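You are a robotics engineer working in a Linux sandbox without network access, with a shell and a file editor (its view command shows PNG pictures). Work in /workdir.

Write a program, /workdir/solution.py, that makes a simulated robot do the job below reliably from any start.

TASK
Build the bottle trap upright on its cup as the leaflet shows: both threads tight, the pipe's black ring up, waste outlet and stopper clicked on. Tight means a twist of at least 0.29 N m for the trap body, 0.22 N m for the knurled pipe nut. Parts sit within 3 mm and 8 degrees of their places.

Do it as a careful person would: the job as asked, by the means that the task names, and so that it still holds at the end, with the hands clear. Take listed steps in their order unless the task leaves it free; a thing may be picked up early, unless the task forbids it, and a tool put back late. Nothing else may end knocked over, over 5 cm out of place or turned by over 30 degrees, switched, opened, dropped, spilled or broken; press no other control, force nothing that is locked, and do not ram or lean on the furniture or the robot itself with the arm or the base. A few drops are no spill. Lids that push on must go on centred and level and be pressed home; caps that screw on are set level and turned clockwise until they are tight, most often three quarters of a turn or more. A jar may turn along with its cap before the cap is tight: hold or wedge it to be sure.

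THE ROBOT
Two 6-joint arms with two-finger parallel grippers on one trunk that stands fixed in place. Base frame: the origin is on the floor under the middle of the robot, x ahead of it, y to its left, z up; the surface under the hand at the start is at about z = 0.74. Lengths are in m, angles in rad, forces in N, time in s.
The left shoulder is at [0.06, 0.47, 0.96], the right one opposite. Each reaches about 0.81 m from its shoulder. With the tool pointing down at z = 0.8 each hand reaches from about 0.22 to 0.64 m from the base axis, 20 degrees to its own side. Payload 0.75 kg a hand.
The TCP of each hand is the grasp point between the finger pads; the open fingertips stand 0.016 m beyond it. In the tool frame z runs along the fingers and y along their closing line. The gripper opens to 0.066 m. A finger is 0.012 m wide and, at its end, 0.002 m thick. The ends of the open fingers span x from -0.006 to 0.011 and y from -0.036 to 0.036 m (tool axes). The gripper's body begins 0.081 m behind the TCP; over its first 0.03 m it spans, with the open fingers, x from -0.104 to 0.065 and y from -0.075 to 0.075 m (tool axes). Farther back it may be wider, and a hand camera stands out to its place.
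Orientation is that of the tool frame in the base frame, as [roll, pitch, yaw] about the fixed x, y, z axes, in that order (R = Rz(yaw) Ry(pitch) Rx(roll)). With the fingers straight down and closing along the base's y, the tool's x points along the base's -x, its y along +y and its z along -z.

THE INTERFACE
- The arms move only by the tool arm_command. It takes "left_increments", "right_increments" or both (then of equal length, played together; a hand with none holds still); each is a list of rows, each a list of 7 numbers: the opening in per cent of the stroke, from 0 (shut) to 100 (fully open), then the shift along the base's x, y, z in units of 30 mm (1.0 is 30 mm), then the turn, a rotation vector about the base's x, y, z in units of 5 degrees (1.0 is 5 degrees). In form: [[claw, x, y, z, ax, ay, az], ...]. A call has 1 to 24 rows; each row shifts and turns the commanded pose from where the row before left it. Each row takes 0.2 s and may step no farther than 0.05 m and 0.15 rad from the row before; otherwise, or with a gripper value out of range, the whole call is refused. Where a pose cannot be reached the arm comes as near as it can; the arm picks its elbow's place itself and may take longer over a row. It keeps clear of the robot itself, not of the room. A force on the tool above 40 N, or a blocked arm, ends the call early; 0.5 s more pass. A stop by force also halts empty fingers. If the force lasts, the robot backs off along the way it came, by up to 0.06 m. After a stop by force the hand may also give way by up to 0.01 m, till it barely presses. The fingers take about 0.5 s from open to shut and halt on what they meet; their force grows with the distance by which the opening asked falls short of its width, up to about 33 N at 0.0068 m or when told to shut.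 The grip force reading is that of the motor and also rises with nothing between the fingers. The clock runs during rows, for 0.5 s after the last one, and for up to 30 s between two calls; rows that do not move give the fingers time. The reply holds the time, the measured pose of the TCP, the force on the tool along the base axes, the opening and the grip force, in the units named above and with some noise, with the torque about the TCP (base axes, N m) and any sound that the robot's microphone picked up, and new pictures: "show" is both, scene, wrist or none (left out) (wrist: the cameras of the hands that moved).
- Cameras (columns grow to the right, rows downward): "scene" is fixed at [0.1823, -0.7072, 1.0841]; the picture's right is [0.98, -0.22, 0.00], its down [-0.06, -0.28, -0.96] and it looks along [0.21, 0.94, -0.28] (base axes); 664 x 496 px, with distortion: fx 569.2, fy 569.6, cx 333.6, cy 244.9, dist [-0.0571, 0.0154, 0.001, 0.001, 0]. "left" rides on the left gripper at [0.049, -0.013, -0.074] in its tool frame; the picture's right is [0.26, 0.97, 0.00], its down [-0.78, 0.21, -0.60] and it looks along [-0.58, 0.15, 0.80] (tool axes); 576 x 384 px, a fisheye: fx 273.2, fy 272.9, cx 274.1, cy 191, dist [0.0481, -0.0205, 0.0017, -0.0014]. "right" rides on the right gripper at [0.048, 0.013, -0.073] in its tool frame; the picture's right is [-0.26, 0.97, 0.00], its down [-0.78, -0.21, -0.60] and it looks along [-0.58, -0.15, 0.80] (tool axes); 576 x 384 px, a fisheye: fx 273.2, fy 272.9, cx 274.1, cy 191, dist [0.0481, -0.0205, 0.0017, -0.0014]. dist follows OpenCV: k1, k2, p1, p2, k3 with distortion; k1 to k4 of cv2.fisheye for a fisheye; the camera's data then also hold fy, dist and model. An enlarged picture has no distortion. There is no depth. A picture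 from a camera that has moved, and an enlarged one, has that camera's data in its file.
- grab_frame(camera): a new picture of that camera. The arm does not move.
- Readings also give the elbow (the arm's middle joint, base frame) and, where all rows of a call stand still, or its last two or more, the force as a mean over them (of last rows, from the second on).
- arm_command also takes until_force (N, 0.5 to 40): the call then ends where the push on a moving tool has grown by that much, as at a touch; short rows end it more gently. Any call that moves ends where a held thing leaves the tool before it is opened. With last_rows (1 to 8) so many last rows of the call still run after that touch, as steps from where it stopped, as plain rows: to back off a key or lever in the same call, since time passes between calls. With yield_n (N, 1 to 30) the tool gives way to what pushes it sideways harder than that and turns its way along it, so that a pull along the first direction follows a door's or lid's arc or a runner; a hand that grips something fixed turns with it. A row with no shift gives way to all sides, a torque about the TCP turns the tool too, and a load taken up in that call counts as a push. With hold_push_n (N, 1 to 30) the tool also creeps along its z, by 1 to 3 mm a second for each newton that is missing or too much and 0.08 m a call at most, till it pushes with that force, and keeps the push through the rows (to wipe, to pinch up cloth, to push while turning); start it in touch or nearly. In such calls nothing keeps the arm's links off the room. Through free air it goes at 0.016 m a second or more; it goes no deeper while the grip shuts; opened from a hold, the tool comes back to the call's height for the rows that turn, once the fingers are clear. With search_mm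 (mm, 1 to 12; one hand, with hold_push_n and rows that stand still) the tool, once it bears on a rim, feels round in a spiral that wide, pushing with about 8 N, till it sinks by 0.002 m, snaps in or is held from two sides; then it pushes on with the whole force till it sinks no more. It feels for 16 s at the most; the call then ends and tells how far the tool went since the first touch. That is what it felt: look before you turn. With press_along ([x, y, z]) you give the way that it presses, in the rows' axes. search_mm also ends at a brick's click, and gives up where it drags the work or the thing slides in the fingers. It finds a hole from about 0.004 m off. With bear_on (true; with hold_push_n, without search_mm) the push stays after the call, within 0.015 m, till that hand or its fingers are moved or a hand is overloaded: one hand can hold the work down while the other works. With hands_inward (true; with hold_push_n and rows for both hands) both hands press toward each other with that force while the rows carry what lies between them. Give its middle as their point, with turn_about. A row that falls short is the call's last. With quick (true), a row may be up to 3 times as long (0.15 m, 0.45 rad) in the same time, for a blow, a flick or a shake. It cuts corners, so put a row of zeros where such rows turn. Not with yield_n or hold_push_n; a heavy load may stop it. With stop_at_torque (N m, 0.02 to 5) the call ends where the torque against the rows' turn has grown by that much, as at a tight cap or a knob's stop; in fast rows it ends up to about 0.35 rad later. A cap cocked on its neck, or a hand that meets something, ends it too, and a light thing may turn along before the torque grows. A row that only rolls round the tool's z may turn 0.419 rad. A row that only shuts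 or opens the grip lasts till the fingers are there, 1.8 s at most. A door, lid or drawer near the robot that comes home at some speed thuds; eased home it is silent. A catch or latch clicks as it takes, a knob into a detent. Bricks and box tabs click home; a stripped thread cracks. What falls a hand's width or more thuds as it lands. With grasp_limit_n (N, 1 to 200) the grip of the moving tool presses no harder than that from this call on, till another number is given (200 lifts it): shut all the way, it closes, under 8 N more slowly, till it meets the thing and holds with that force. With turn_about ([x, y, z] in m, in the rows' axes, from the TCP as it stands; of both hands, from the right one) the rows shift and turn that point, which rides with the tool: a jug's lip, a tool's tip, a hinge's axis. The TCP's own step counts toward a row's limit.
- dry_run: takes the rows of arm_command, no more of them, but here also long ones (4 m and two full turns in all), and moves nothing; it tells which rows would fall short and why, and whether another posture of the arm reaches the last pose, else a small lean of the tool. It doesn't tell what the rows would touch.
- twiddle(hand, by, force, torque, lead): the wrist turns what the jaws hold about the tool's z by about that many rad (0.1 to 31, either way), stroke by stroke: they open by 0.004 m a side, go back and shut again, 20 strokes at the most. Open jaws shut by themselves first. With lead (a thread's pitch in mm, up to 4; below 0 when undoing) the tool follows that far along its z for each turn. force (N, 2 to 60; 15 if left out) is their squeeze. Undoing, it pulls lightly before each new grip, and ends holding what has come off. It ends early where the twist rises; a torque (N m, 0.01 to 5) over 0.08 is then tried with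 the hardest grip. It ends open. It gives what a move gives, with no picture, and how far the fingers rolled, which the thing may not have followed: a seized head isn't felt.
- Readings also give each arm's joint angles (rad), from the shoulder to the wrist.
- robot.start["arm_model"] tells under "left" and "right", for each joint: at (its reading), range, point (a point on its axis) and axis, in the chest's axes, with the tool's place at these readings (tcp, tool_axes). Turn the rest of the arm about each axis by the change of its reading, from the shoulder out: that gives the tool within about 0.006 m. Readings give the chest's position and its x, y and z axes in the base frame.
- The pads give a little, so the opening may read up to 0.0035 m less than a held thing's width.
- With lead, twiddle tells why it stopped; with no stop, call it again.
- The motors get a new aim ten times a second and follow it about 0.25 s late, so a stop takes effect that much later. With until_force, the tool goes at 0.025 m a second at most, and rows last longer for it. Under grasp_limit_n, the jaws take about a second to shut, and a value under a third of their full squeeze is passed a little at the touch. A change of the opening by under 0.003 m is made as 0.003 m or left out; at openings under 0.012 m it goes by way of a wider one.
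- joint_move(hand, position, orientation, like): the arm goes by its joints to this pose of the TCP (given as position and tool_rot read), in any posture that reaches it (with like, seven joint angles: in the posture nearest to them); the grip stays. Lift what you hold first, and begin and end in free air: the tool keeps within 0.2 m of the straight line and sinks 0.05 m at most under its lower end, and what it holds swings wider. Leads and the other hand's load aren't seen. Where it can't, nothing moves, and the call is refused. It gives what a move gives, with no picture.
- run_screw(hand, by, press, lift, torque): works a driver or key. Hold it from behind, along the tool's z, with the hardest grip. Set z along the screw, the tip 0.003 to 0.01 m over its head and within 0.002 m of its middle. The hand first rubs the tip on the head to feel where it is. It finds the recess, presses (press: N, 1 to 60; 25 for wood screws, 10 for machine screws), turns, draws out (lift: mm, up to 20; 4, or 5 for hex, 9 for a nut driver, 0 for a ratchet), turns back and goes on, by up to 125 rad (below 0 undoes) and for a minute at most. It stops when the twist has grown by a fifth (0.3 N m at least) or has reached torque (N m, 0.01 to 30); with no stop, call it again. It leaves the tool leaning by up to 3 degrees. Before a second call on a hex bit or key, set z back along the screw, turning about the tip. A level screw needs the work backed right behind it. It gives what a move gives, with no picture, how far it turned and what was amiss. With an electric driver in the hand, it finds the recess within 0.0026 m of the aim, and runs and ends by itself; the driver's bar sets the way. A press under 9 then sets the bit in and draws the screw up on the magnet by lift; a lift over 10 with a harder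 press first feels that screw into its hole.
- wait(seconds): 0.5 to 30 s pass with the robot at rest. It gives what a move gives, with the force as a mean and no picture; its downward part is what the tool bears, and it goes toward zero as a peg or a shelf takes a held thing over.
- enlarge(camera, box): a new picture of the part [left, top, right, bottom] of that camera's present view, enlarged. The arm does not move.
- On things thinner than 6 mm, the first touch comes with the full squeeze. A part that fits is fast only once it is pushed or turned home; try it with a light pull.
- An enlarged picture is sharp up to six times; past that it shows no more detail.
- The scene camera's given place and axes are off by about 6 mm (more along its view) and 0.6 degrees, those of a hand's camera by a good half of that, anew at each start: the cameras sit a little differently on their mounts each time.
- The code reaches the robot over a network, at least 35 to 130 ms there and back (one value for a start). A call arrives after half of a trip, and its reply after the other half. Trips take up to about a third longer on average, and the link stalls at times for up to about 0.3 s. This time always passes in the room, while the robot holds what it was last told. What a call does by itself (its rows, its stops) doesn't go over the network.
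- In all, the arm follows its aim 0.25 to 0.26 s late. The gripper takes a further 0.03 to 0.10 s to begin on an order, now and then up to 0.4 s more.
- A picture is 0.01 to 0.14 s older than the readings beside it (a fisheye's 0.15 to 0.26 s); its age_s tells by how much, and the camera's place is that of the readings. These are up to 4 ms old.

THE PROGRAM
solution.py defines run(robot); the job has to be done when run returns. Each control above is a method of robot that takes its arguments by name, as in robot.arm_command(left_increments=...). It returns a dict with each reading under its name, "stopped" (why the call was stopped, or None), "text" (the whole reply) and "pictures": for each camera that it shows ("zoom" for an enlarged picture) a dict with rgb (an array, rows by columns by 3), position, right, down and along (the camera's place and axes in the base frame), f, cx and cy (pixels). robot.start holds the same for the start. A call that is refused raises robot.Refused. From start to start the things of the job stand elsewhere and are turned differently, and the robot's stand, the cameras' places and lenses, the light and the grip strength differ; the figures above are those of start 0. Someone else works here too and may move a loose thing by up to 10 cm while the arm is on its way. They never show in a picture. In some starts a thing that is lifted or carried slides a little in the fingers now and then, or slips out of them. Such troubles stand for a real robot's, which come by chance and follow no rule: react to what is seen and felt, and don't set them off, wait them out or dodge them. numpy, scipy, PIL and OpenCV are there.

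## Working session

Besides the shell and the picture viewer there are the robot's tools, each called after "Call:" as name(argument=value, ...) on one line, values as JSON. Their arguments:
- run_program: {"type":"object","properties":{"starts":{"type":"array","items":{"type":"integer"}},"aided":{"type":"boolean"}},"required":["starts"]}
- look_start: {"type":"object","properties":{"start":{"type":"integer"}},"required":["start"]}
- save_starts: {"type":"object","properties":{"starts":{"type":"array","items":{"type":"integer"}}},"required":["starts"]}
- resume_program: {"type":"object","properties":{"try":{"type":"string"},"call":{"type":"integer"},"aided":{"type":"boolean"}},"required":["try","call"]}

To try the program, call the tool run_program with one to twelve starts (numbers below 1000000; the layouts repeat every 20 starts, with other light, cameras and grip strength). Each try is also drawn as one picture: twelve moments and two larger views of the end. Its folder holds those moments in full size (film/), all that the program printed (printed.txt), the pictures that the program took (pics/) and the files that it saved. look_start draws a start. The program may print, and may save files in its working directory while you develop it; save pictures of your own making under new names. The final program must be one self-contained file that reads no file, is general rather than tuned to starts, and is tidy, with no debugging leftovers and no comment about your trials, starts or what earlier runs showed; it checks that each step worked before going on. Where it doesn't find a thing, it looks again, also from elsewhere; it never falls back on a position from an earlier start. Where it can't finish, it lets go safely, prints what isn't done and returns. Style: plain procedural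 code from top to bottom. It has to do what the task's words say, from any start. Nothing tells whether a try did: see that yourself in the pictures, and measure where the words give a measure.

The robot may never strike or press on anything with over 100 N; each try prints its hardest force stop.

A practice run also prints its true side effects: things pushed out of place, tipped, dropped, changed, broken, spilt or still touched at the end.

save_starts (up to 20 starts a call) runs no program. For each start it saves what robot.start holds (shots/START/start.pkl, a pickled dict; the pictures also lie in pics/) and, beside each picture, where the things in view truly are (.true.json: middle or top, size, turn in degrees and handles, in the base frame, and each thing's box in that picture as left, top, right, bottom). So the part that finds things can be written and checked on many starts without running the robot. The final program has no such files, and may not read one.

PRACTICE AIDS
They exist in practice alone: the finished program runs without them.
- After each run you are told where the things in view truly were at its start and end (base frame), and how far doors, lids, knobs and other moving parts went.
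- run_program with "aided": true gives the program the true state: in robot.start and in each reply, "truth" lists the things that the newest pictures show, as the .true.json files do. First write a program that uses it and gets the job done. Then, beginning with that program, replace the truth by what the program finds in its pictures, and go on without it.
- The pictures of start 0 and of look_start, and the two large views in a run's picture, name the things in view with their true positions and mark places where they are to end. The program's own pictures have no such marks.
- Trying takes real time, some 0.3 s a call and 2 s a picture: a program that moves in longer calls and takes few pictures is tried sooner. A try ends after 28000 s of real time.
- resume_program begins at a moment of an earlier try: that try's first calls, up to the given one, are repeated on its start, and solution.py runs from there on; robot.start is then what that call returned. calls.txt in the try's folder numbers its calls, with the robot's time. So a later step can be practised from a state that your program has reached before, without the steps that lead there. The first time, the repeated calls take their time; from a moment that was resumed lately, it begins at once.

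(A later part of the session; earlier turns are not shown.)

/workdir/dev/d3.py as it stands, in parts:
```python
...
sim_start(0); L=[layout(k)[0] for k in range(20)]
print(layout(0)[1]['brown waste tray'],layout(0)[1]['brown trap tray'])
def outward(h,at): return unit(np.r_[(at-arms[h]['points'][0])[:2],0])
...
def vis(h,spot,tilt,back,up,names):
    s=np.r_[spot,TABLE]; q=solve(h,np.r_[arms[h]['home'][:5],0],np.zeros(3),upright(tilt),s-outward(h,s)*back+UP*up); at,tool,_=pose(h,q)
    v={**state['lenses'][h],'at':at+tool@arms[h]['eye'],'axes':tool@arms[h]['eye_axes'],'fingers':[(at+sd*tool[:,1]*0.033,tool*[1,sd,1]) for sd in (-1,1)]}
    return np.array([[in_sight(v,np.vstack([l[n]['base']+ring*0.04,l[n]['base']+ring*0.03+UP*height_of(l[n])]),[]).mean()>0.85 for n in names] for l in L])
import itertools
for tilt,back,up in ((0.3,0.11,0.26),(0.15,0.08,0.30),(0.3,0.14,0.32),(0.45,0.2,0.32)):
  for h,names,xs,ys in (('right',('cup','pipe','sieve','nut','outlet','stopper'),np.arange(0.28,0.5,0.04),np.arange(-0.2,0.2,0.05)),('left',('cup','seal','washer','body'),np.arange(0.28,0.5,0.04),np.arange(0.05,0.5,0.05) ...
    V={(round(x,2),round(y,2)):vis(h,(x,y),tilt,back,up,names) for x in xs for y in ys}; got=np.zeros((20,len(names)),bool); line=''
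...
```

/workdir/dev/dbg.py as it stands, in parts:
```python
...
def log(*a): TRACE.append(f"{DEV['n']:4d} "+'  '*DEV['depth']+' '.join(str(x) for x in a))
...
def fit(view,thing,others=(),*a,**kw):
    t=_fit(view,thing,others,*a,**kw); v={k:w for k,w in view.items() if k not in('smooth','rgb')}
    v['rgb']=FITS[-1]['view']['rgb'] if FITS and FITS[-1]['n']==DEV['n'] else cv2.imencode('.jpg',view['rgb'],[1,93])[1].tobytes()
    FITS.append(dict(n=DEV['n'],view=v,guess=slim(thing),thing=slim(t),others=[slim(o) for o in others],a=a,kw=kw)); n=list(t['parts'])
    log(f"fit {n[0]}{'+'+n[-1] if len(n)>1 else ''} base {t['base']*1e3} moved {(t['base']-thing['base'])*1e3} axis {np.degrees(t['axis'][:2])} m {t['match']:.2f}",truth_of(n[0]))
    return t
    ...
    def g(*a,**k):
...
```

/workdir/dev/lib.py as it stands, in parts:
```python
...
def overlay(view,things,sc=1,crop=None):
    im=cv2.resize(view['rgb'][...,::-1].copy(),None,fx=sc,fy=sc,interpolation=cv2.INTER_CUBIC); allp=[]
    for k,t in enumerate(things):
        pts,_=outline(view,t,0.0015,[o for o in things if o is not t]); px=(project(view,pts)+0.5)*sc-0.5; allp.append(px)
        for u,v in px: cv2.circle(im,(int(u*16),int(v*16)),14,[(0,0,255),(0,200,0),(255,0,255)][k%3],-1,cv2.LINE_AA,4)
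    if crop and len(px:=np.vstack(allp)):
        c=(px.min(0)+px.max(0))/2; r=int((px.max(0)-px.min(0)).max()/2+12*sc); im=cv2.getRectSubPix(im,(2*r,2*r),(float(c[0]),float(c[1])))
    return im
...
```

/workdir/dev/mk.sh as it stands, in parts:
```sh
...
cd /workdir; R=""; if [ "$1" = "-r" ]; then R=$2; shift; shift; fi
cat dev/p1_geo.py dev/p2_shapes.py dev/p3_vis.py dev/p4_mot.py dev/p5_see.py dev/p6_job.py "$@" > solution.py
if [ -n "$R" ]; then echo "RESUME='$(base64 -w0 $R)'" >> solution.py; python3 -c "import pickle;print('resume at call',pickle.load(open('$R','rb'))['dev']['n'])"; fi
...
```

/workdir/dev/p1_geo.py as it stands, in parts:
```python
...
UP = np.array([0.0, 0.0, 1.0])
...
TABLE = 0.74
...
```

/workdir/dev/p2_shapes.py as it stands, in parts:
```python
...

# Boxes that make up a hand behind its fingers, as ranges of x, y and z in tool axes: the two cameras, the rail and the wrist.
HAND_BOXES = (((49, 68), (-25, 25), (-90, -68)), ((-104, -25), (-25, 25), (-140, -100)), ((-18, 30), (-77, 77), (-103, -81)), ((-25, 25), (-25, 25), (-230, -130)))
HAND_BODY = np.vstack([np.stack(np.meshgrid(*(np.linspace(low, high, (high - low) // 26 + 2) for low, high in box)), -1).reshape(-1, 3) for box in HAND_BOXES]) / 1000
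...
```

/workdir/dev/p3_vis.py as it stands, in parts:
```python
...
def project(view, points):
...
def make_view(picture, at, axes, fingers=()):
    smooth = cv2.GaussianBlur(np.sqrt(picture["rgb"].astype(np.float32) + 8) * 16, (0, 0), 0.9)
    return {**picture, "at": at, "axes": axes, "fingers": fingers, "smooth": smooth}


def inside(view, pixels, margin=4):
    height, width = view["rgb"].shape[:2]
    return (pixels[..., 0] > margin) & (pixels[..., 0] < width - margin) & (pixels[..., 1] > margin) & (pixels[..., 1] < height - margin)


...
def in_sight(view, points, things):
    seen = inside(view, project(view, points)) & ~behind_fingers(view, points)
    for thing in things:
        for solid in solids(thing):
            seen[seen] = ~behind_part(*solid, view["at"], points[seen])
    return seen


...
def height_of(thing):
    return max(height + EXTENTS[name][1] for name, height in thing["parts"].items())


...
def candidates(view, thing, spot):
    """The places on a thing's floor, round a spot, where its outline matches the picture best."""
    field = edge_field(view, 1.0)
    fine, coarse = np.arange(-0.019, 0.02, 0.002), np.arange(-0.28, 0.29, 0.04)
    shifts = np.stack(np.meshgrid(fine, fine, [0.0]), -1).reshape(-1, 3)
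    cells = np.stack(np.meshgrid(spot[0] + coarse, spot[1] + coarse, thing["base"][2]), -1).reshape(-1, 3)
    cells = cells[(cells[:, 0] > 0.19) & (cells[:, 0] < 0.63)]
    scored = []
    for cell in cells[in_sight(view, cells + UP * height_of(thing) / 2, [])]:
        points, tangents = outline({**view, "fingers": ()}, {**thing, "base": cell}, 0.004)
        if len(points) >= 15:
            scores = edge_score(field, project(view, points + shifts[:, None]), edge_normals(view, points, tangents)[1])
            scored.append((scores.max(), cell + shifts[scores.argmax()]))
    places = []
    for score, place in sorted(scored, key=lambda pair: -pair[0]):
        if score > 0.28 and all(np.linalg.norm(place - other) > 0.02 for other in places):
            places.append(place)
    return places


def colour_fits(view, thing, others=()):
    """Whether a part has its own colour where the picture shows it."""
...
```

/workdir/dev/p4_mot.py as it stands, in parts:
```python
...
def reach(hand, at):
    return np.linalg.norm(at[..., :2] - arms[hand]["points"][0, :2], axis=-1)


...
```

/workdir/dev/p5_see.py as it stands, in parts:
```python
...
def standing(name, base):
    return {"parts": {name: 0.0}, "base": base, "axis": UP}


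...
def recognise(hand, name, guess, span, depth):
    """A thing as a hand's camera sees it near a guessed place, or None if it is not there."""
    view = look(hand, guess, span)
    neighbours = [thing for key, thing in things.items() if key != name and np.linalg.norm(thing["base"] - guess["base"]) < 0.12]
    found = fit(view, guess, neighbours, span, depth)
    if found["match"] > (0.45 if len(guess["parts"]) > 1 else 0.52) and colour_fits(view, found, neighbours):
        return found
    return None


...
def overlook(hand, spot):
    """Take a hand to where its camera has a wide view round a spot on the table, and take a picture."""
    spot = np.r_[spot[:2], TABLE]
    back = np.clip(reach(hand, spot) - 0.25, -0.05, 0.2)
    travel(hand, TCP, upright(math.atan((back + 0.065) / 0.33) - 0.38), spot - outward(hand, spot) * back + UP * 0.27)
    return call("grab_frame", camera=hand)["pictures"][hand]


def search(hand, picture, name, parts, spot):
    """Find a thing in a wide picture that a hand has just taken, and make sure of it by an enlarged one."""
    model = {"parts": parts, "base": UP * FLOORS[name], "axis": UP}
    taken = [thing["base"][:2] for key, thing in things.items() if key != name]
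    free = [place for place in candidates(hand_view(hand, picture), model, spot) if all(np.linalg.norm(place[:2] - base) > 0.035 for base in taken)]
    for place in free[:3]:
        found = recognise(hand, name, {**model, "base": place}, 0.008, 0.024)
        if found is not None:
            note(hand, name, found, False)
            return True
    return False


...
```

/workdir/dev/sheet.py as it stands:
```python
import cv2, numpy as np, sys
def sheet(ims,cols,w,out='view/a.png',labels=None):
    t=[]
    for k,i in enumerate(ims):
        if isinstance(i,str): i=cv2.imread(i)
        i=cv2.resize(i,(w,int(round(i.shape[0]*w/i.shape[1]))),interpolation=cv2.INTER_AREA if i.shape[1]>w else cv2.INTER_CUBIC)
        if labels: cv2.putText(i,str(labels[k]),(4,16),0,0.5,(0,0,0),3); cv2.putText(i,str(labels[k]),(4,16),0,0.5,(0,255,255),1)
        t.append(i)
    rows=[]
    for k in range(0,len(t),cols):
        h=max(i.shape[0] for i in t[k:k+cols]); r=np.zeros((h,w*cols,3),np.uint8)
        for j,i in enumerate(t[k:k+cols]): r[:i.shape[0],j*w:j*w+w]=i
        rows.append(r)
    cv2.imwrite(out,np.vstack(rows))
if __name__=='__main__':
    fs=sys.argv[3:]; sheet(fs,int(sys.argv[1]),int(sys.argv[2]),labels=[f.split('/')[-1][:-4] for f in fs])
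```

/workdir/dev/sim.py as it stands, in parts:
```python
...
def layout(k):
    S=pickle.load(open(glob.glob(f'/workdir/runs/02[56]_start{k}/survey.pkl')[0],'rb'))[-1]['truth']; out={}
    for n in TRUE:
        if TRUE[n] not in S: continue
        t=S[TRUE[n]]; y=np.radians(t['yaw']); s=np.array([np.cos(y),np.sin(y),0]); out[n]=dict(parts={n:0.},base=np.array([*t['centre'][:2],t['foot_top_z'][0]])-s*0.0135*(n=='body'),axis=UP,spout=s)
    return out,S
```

```bash
cd /workdir; cut -c1-200 runs/027_start1/trace.txt; cut -c1-200 runs/027_start5/trace.txt | head -50
```

```text
   1 > calibrate_mount(left) t=0.8 real=1
   2 < calibrate_mount True
   3 > calibrate_mount(right) t=2.2 real=3
   4 < calibrate_mount True
   4 CHECKPOINT survey_ 4
   4 > survey() t=2.2 real=4
   5   left -> [ 281.5  350.8 1011.2] rows 8 err [ 0.9 -1.5  1.2] q [ 28. -22. 122.   0.  77.   0.] F [3.9, -2.1, 0.3]
   6   > search(left, {}, cup, {}, (0.3600, 0.3100)) t=5.1 real=7
   7     fit cup base [283.7 398.2 734.1] moved [ 0.7 -2.8 -5.9] axis [-0.7  1.7] m 0.33 [cup [390. 247. 740.] yaw -69.0 tilt 0 @7]
   8     fit cup base [387.2 238.8 740. ] moved [ 0.2 -0.2  0. ] axis [0.8 1.5] m 0.80 [cup [390. 247. 740.] yaw -69.0 tilt 0 @8]
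   8   < search True
   8   > search(left, {}, body, {}, (0.3600, 0.3100)) t=5.1 real=10
   9     fit body base [282.1 407.6 748.6] moved [-4.9 -3.4  3.6] axis [ 0.4 -0.3] m 0.33 [body [462.2 465.4 745. ] yaw -95.0 tilt 0 @9]
  10     fit body base [285.3 102.5 749.1] moved [ 6.3 -6.5  4.1] axis [-0.1 -1. ] m 0.38 [body [462.2 465.4 745. ] yaw -95.0 tilt 0 @10]
  11     fit body base [344.7 481.5 703. ] moved [ 15.7  10.5 -42. ] axis [-0.4  1.5] m 0.22 [body [462.2 465.4 745. ] yaw -95.0 tilt 0 @11]
  11   < search False
  11   > search(left, {}, washer, {}, (0.3600, 0.3100)) t=5.1 real=15
  12     fit washer base [284.4  38.2 737. ] moved [ -2.6 -12.8 -16. ] axis [0.4 2.8] m 0.39 [washer [354. 491. 753.] yaw -95.0 tilt 0 @12]
  13     fit washer base [352.4 493.7 756.9] moved [-0.6 -1.3  3.9] axis [-0.3  0.3] m 0.88 [washer [354. 491. 753.] yaw -95.0 tilt 0 @13]
  13   < search True
  13   > search(left, {}, seal, {}, (0.3600, 0.3100)) t=5.1 real=17
  14     fit seal base [293.5  14.4 714.2] moved [  4.5 -36.6 -38.8] axis [0.6 2.1] m 0.59 [seal [297. 415. 753.] yaw -95.0 tilt 0 @14]
  15     fit seal base [297.  418.2 755.7] moved [0.  1.2 2.7] axis [1.5 0.9] m 0.83 [seal [297. 415. 753.] yaw -95.0 tilt 0 @15]
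  15   < search True
  16   left -> [ 218.1  278.6 1011.4] rows 7 err [-0.8  1.5  1.4] q [ 51. -31. 129.   2.  66.   0.] F [2.2, -1.2, 1.2]
  17   > search(left, {}, body, {}, (0.3400, 0.1300)) t=11.5 real=22
  18     fit body base [260.1 119.5 757.2] moved [-8.9 14.5 12.2] axis [0.4 0.3] m 0.35 [body [462.2 465.4 745. ] yaw -95.0 tilt 0 @18]
  19     fit body base [292.9  47.5 730.8] moved [  5.9 -11.5 -14.2] axis [0.4 0.5] m 0.30 [body [462.2 465.4 745. ] yaw -95.0 tilt 0 @19]
  19   < search False
  20   fit washer base [355.4 495.  753.1] moved [ 1.4  0.9 -2.3] axis [-0.8 -0.4] m 0.90 [washer [354. 491. 753.] yaw -95.0 tilt 0 @20]
  21   left -> [ 308.3  439.  1008.4] rows 11 err [ 0.3  0.7 -1.6] q [  7. -27. 126.   2.  70.  -1.] F [-1.3, -1.0, -1.6]
  22   > search(left, {}, body, {}, (0.4500, 0.4200)) t=16.2 real=29
  23     fit body base [456.8 473.2 749.9] moved [-2.2  0.2  4.9] axis [ 0.  -0.1] m 0.71 [body [462.2 465.4 745. ] yaw -95.0 tilt 0 @23]
  23   < search True
  24   right -> [ 216.4 -244.4 1012.5] rows 15 err [0.3 0.  2.5] q [ 55. -26. 126.   0.  63.  -0.] F [2.6, 2.8, 0.9]
  25   > search(right, {}, sieve, {}, (0.3300, -0.0800)) t=20.9 real=34
  26     fit sieve base [355.6  37.5 723.1] moved [ 12.6  22.5 -21.9] axis [1.2 2.8] m 0.85 [sieve [368.  48. 745.] yaw -95.0 tilt 0 @26]
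  26   < search True
  26   > search(right, {}, nut, {}, (0.3300, -0.0800)) t=20.9 real=36
  27     fit nut base [301.6 -42.1 749.6] moved [ -1.4 -11.1   4.6] axis [-1.3  2.6] m 0.40 [nut [284.  56. 745.] yaw -95.0 tilt 0 @27]
  28     fit nut base [596.7 230.4 706.4] moved [ 43.7  57.4 -38.6] axis [ 3.5 -1.6] m 0.48 [nut [284.  56. 745.] yaw -95.0 tilt 0 @28]
  29     fit nut base [407.1 -35.6 721.5] moved [ 18.1  15.4 -23.5] axis [ 0.2 -1.2] m 0.31 [nut [284.  56. 745.] yaw -95.0 tilt 0 @29]
  29   < search False
  29   > search(right, {}, outlet, {}, (0.3300, -0.0800)) t=20.9 real=40
  30     fit outlet base [400.4 -30.7 748.1] moved [-2.6  0.3  3.1] axis [ 0. -0.] m 0.85 [outlet [401. -40. 745.] yaw -95.0 tilt 0 @30]
  30   < search True
  30   > search(right, {}, pipe, {}, (0.3300, -0.0800)) t=20.9 real=41
  31     fit pipe base [451.   53.  746.4] moved [-0.   2.   1.4] axis [0.  0.1] m 0.82 [pipe [453.  41. 745.] yaw -95.0 tilt 0 @31]
  31   < search True
  31   > search(right, {}, stopper, {}, (0.3300, -0.0800)) t=20.9 real=43
  32     fit stopper base [302.4 -38.7 743.3] moved [ 3.4  0.3 -1.7] axis [-1.1 -2.9] m 0.46 [stopper [306. -31. 745.] yaw -95.0 tilt 0 @32]
  33     fit stopper base [239.3 -65.8 765.6] moved [  0.3 -12.8  20.6] axis [-0.7 -0.5] m 0.38 [stopper [306. -31. 745.] yaw -95.0 tilt 0 @33]
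  34     fit stopper base [471.4 -57.9 734. ] moved [ 12.4  11.1 -11. ] axis [-1.3  2.9] m 0.38 [stopper [306. -31. 745.] yaw -95.0 tilt 0 @34]
  34   < search False
  35   right -> [ 240.4 -109.5 1008.8] rows 8 err [-0.2 -0.6 -1.2] q [ 64.  -1. 103.  -1.  64.   0.] F [-2.8, -3.2, -2.1]
  37   fit sieve base [368.5  54.4 745.4] moved [ 2.1 -4.3  1.4] axis [0.3 0.2] m 0.84 [sieve [368.  48. 745.] yaw -95.0 tilt 0 @37]
  37   > search(right, {}, nut, {}, (0.3300, 0.0700)) t=27.4 real=50
  38     fit nut base [290.1  58.5 744.8] moved [-0.9  1.5 -0.2] axis [-0.3 -0.4] m 0.85 [nut [284.  56. 745.] yaw -95.0 tilt 0 @38]
  38   < search True
  39   fit outlet base [407.8 -35.7 744.8] moved [ 1.1 -1.4 -1.9] axis [0.1 0. ] m 0.88 [outlet [401. -40. 745.] yaw -95.0 tilt 0 @39]
  40   fit pipe base [461.   44.5 744.1] moved [ 0.1 -2.3 -2.2] axis [-0.1  0.1] m 0.85 [pipe [453.  41. 745.] yaw -95.0 tilt 0 @40]
  40   > search(right, {}, stopper, {}, (0.3300, 0.0700)) t=27.4 real=54
  41     fit stopper base [317.2 -26.8 726.4] moved [ 10.2  10.2 -18.6] axis [2.3 3.9] m 0.62 [stopper [306. -31. 745.] yaw -95.0 tilt 0 @41]
  41   < search True
  42   left -> [ 270.7  334.2 1010.6] rows 7 err [1.  0.3 0.6] q [ 33. -28. 126.   2.  70.  -1.] F [-1.5, 1.8, -0.6]
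  44   right -> [ 309.8   71.  1006.2] rows 11 err [-1.3  0.1 -3.8] q [65. 42. 38. -0. 86. -2.] F [-3.2, -7.9, -2.1]
  46   fit cup base [393.8 252.4 737.4] moved [-1.4  0.1  0.4] axis [0.1 0. ] m 0.83 [cup [390. 247. 740.] yaw -69.0 tilt 0 @46]
  47   fit cup base [394.8 251.2 739.4] moved [ 1.1 -0.7  1.3] axis [-0.1 -0.2] m 0.83 [cup [390. 247. 740.] yaw -69.0 tilt 0 @47]
  47    cup [393.9 251.1 739.7] err [ 3.9  4.1 -0.3]
  47    washer [351.7 495.1 751.9] err [-2.3  4.1 -1.1]
  47    seal [297.5 417.6 754.8] err [0.5 2.6 1.8]
  47    body [457.2 471.6 749.7] err [-5.   6.1  4.7]
  47    sieve [372.8  51.6 746.6] err [4.8 3.6 1.6]
  47    outlet [406.4 -35.8 746.1] err [5.4 4.2 1.1]
  47    pipe [458.3  45.7 745.3] err [5.3 4.7 0.3]
  47    nut [288.6  58.6 746.1] err [4.6 2.6 1.1]
  47    stopper [314.7 -26.2 727.5] err [  8.7   4.8 -17.5]
  47    offsets left [ 0.2  0.1  0.1 -1.8 -0.2  0.5] [-0.  -0.  -0.1]
  47    offsets right [ 0.3 -0.2 -0.2 -0.1 -2.6  2. ] [ 0.   0.  -0.3]
  47 > choose_site(()) t=35.6 real=66
  47 < choose_site [364. 196. 740.]
  47 > choose_site((pipe, nut)) t=35.6 real=66
  47 < choose_site [320. 156. 740.]
   1 > calibrate_mount(left) t=0.8 real=1
   2 < calibrate_mount True
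   3 > calibrate_mount(right) t=2.0 real=3
   4 < calibrate_mount True
   4 CHECKPOINT survey_ 4
   4 > survey() t=2.0 real=4
   5   left -> [ 280.4  352.6 1010.6] rows 16 err [-0.2  0.3  0.6] q [ 28. -22. 122.   0.  77.  -0.] F [1.7, -2.3, 0.7]
   6   > search(left, {}, cup, {}, (0.3600, 0.3100)) t=6.3 real=8
   7     fit cup base [446.6 273.9 743.9] moved [-2.4  2.9  3.9] axis [ 0.1 -1.5] m 0.52 [cup [413.  19. 740.] yaw -123.0 tilt 0 @7]
   7   < search True
   7   > search(left, {}, body, {}, (0.3600, 0.3100)) t=6.3 real=9
   8     fit body base [313.  291.5 708.6] moved [  6.   -7.5 -36.4] axis [ 2.  -0.8] m 0.21 [body [439.5 278.5 745. ] yaw -88.0 tilt 0 @8]
   9     fit body base [264.9 247.8 768.6] moved [-4.1 10.8 23.6] axis [-0.3  0.7] m 0.35 [body [439.5 278.5 745. ] yaw -88.0 tilt 0 @9]
  10     fit body base [200.8 213.4 719.7] moved [ -2.2  -5.6 -25.3] axis [ 0.9 -0.1] m 0.24 [body [439.5 278.5 745. ] yaw -88.0 tilt 0 @10]
  10   < search False
  10   > search(left, {}, washer, {}, (0.3600, 0.3100)) t=6.3 real=14
  11     fit washer base [327.6 284.6 751.6] moved [ 0.6 -0.4 -1.4] axis [-0.2 -0.5] m 0.91 [washer [329. 291. 753.] yaw -88.0 tilt 0 @11]
  11   < search True
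  11   > search(left, {}, seal, {}, (0.3600, 0.3100)) t=6.3 real=15
  12     fit seal base [276.6 204.8 751.2] moved [ 1.6 -2.2 -1.8] axis [0.6 0. ] m 0.87 [seal [282. 209. 753.] yaw -88.0 tilt 0 @12]
  12   < search True
  13   left -> [ 220.5  276.3 1011.6] rows 6 err [ 1.6 -0.6  1.6] q [ 50. -31. 129.  -2.  66.   0.] F [1.6, -2.0, 1.9]
  14   > search(left, {}, body, {}, (0.3400, 0.1300)) t=11.0 real=19
  15     fit body base [398.1  13.8 729.7] moved [ 17.1 -19.2 -15.3] axis [-3.7  2.2] m 0.45 [body [439.5 278.5 745. ] yaw -88.0 tilt 0 @15]
  16     fit body base [ 383.2 -131.5  733.2] moved [  6.2 -18.5 -11.8] axis [-0.3  0.4] m 0.27 [body [439.5 278.5 745. ] yaw -88.0 tilt 0 @16]
  16   < search False
  17   fit washer base [330.9 283.3 752.7] moved [ 3.2 -0.7  0.2] axis [-0.5  0.1] m 0.90 [washer [329. 291. 753.] yaw -88.0 tilt 0 @17]
  18   fit seal base [281.5 204.6 750.2] moved [ 1.1 -0.4 -1.6] axis [-0.3 -0. ] m 0.87 [seal [282. 209. 753.] yaw -88.0 tilt 0 @18]
  19   left -> [ 308.   438.  1009.9] rows 11 err [ 0.1 -0.2 -0.1] q [  7. -27. 126.  -1.  72.  -2.] F [-1.9, 0.2, -1.9]
  20   > search(left, {}, body, {}, (0.4500, 0.4200)) t=15.6 real=28
  20   < search False
  21   left -> [ 320.9  272.5 1011.2] rows 10 err [-0.   1.4  1.2] q [ 37. -16. 117.  -1.  63.  -2.] F [-1.3, 1.2, -0.5]
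  22   > search(left, {}, body, {}, (0.4800, 0.1500)) t=19.0 real=31
  23     fit body base [275.6 -35.6 766.5] moved [ 0.6 29.4 21.5] axis [-0.2  1.4] m 0.33 [body [439.5 278.5 745. ] yaw -88.0 tilt 0 @23]
  23   < search False
  24   left -> [ 306.   418.4 1008.8] rows 9 err [ 1.3 -0.7 -1.2] q [ 12. -12. 113.  -1.  91.  -1.] F [-2.5, -0.2, -1.8]
  25   > search(left, {}, body, {}, (0.3000, 0.4200)) t=22.2 real=35
  26     fit body base [279.2 254.7 762.7] moved [ 0.2  9.7 17.7] axis [-0.3  0.9] m 0.33 [body [439.5 278.5 745. ] yaw -88.0 tilt 0 @26]
  26   < search False
  26   EXC LookupError('the body is not to be found')
  26 Traceback (most recent call last):
  File "solution.py", line 930, in run
    try: (main if 'main' in globals() else _run)(robot)
         ~~~~~~~~~~~~~~~~~~~~~~~~~~~~~~~~~~~~~~~^^^^^^^
  File "solution.py", line 934, in main
    set_up(robot); survey()
                   ~~~~~~^^
  File "solution.py", line 907, in g
    try: r=f(*a,**k)
           ~^^^^^^^^
```

```bash
cd /workdir; cat > dev/showfits.py <<'EOF'
exec(open('/workdir/dev/lib.py').read())
def load(run):
    d=pickle.load(open(glob.glob(f'/workdir/runs/{run}/log.pkl')[0],'rb'))
    for f in d['fits']:
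        if isinstance(f['view']['rgb'],bytes): f['view']['rgb']=cv2.imdecode(np.frombuffer(f['view']['rgb'],np.uint8),1)
    return d
if __name__=='__main__':
    # showfits.py RUNGLOB cols n1 n2 lo-hi ...
    d=load(sys.argv[1]); cols=int(sys.argv[2]); G={}; R=[[int(x) for x in a.split('-')] for a in sys.argv[3:]]
    for f in d['fits']:
        if any(r[0]<=f['n']<=r[-1] for r in R): G.setdefault(f['n'],{})[tuple(f['thing']['parts'])]=f
    sheet([overlay(next(iter(g.values()))['view'],[f['thing'] for f in g.values()]) for g in G.values()],cols,min(480,1600//cols),labels=[f"{n} "+' '.join(f"{list(f['thing']['parts'])[-1]} {f['thing']['match']:.2f}" for f in g.values()) for n,g in G.items()])
EOF
python3 dev/showfits.py 027_start1 4 14 27 28 32 41 23 38 39; cp view/a.png view/b.png; python3 dev/sheet.py 3 520 runs/027_start1/pics/*_{left,right}.png
```

```text
(no output)
```

View /workdir/view/b.png

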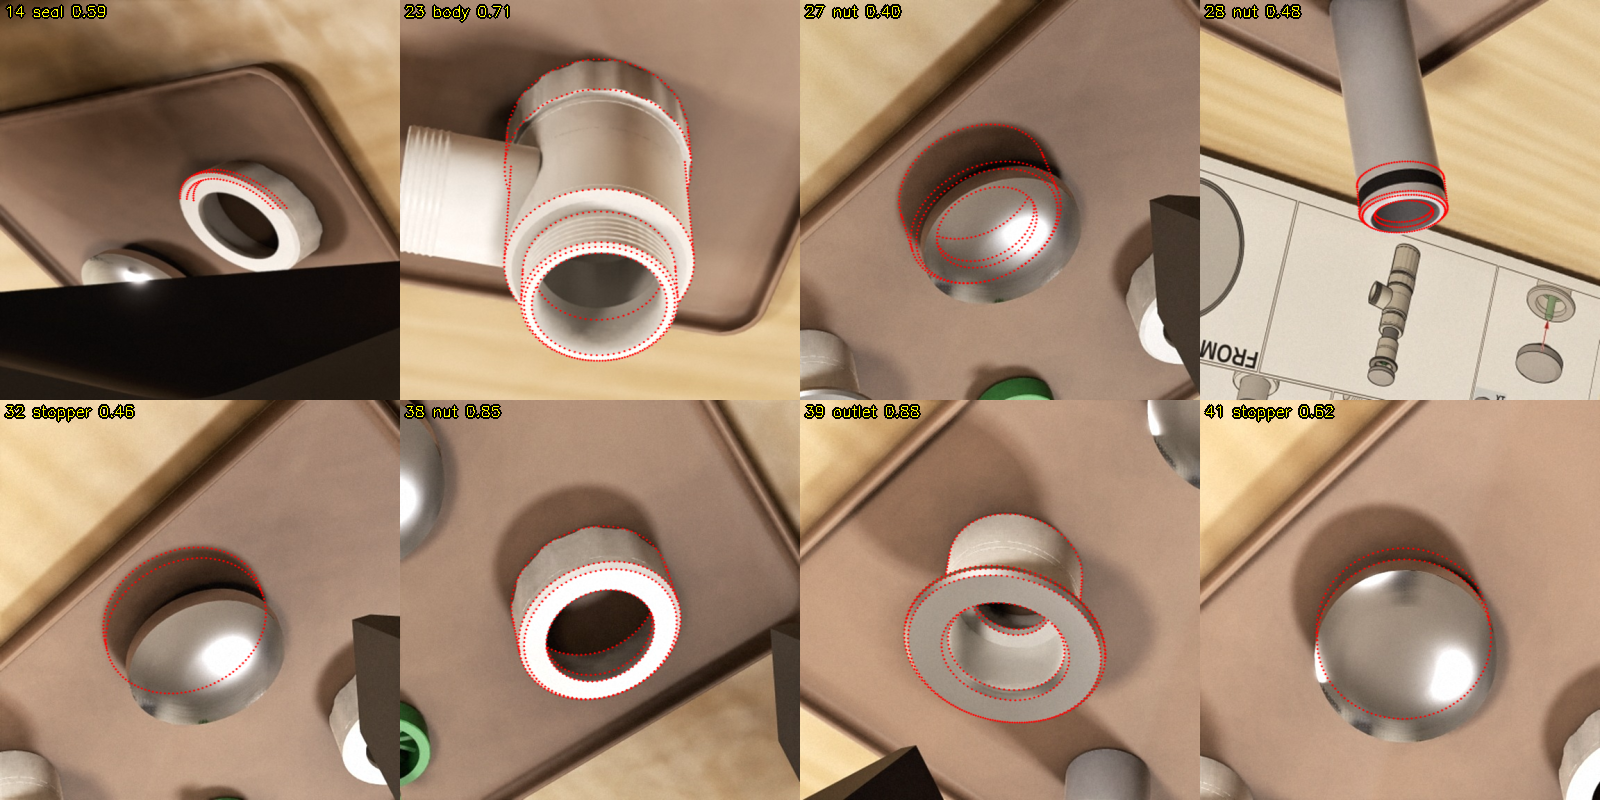

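View /workdir/view/a.png

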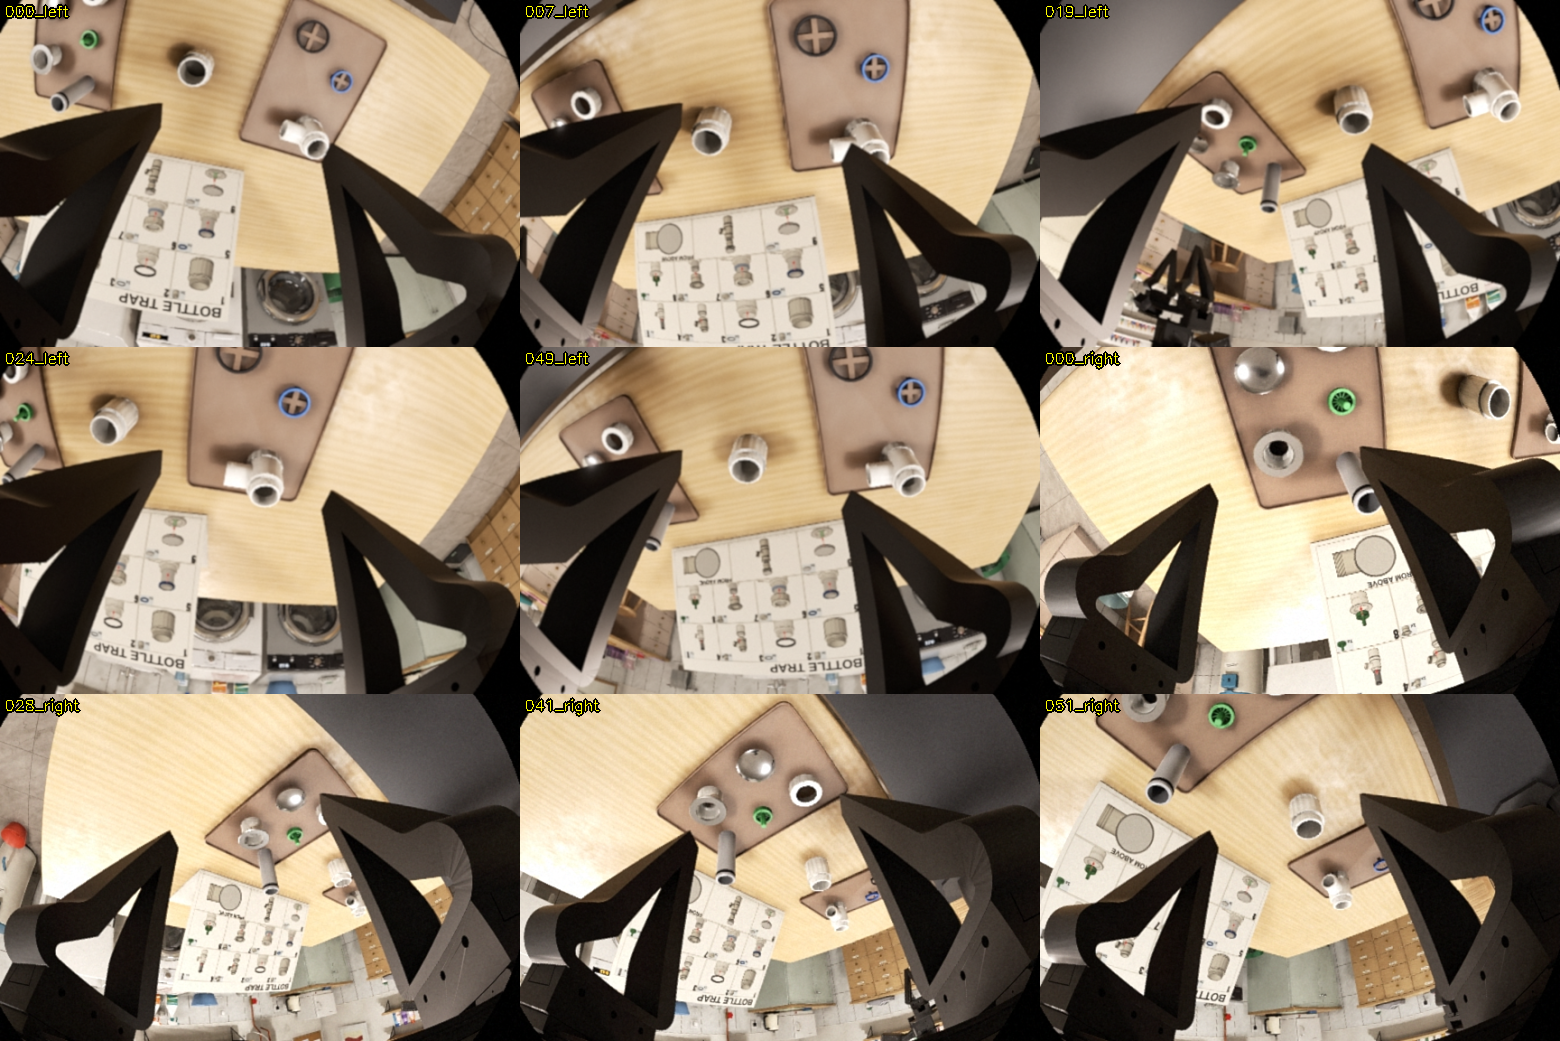

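```bash
cd /workdir; cat > /tmp/t.py <<'EOF'
import sys; sys.argv=['x']; __name__='x'
exec(open('/workdir/dev/showfits.py').read())
import time
d=load('027_start1'); ims=[]
for f in d['fits']:
    if f['n'] in (27,32,41):
        v=make_view(f['view'],f['view']['at'],f['view']['axes'],f['view']['fingers']); t0=time.time()
        t=fit(v,{**f['guess'],'parts':{'stopper':0.}},[],0.02,0.024); print(f['n'],t['base']*1e3,t['match'],np.degrees(t['axis'][:2]),time.time()-t0); ims.append(overlay(v,[t]))
sheet(ims,3,480)
EOF
python3 /tmp/t.py
```

```text
27 [305.5  -25.82 748.36] 0.9050073008885986 [-0.13 -0.16] 0.17540979385375977
32 [306.24 -24.84 747.65] 0.9095166574406828 [-0.23 -0.21] 0.17162108421325684
41 [314.45 -29.34 744.97] 0.9038641331414902 [ 0.1  -0.21] 0.17196345329284668
```

View /workdir/view/a.png

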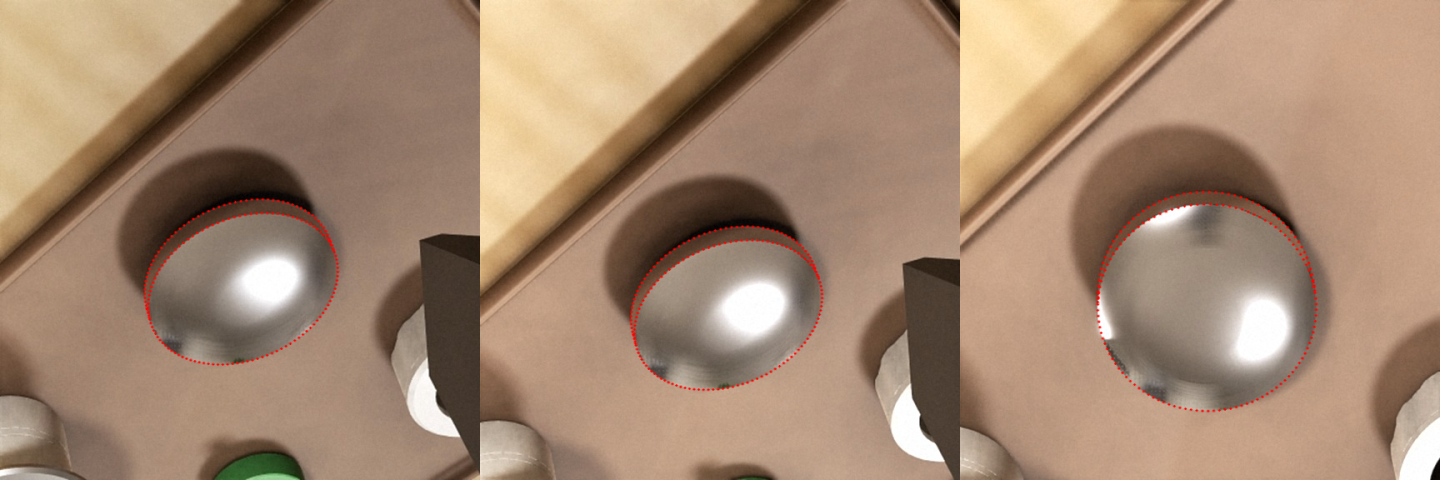

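```bash
cd /workdir; python3 - <<'EOF'
p='/workdir/dev/'
s=open(p+'p3_vis.py').read()
s=s.replace('''    for cell in cells[in_sight(view, cells + UP * height_of(thing) / 2, [])]:''','''    for cell in cells[inside(view, project(view, cells + UP * height_of(thing) / 2))]:''')
s=s.replace('''            scored.append((scores.max(), cell + shifts[scores.argmax()]))
''','''            if in_sight(view, points + shifts[scores.argmax()], []).mean() > 0.75:
                scored.append((scores.max(), cell + shifts[scores.argmax()]))
''')
open(p+'p3_vis.py','w').write(s)
s=open(p+'p5_see.py').read()
s=s.replace('''    if found["match"] > (0.45 if len(guess["parts"]) > 1 else 0.52) and colour_fits(view, found, neighbours):
        return found
    return None
''','''    if len(guess["parts"]) > 1:
        return found if found["match"] > 0.45 else None
    if found["match"] < 0.58 or not colour_fits(view, found, neighbours):
        return None
    for rival in LOOKALIKES.get(name, ()):
        if found["match"] < 0.75 and fit(view, standing(rival, found["base"]), neighbours, 0.02, 0.02)["match"] > found["match"]:
            return None
    return found
''')
s=s.replace('0.008, 0.024)','0.02, 0.024)')
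s=s.replace('''-0.05, 0.2)''','''-0.05, 0.17)''').replace('''/ 0.33) - 0.38)''','''/ 0.34) - 0.27)''').replace('UP * 0.27)','UP * 0.28)')
open(p+'p5_see.py','w').write(s)
s=open(p+'p2_shapes.py').read()
s=s.replace('''
# Boxes that''','''LOOKALIKES = {"cup": ("body", "nut"), "body": ("cup",), "nut": ("cup", "outlet", "stopper"), "outlet": ("nut", "stopper"), "stopper": ("nut", "outlet", "cup")}

# Boxes that''')
open(p+'p2_shapes.py','w').write(s)
s=open(p+'d3.py').read()
s=s.replace("s=np.r_[spot,TABLE]; q=","s=np.r_[spot,TABLE]; back=np.clip(reach(h,s)-0.25,-0.05,0.17); tilt=math.atan((back+0.065)/0.34)-0.27; up=0.28; q=").replace("for tilt,back,up in ((0.3,0.11,0.26),(0.15,0.08,0.30),(0.3,0.14,0.32),(0.45,0.2,0.32)):","for tilt,back,up in ((0,0,0),):").replace("ring*0.04,","ring*0.055,").replace("ring*0.03+","ring*0.045+").replace("print(layout(0)","#").replace("np.arange(0.28,0.5,0.04)","np.arange(0.28,0.5,0.02)").replace("0.05))","0.025))")
open(p+'d3.py','w').write(s)
EOF
python3 dev/d3.py
```

```text
0 0 0 right  (0.3, -0.1) 0.94 (0.28, 0.07) 1.00 (0.28, -0.2) 1.00 (0.28, -0.2) 1.00
0 0 0 left  (0.28, 0.2) 0.88 (0.28, 0.35) 1.00 (0.28, 0.05) 1.00 (0.28, 0.05) 1.00
```

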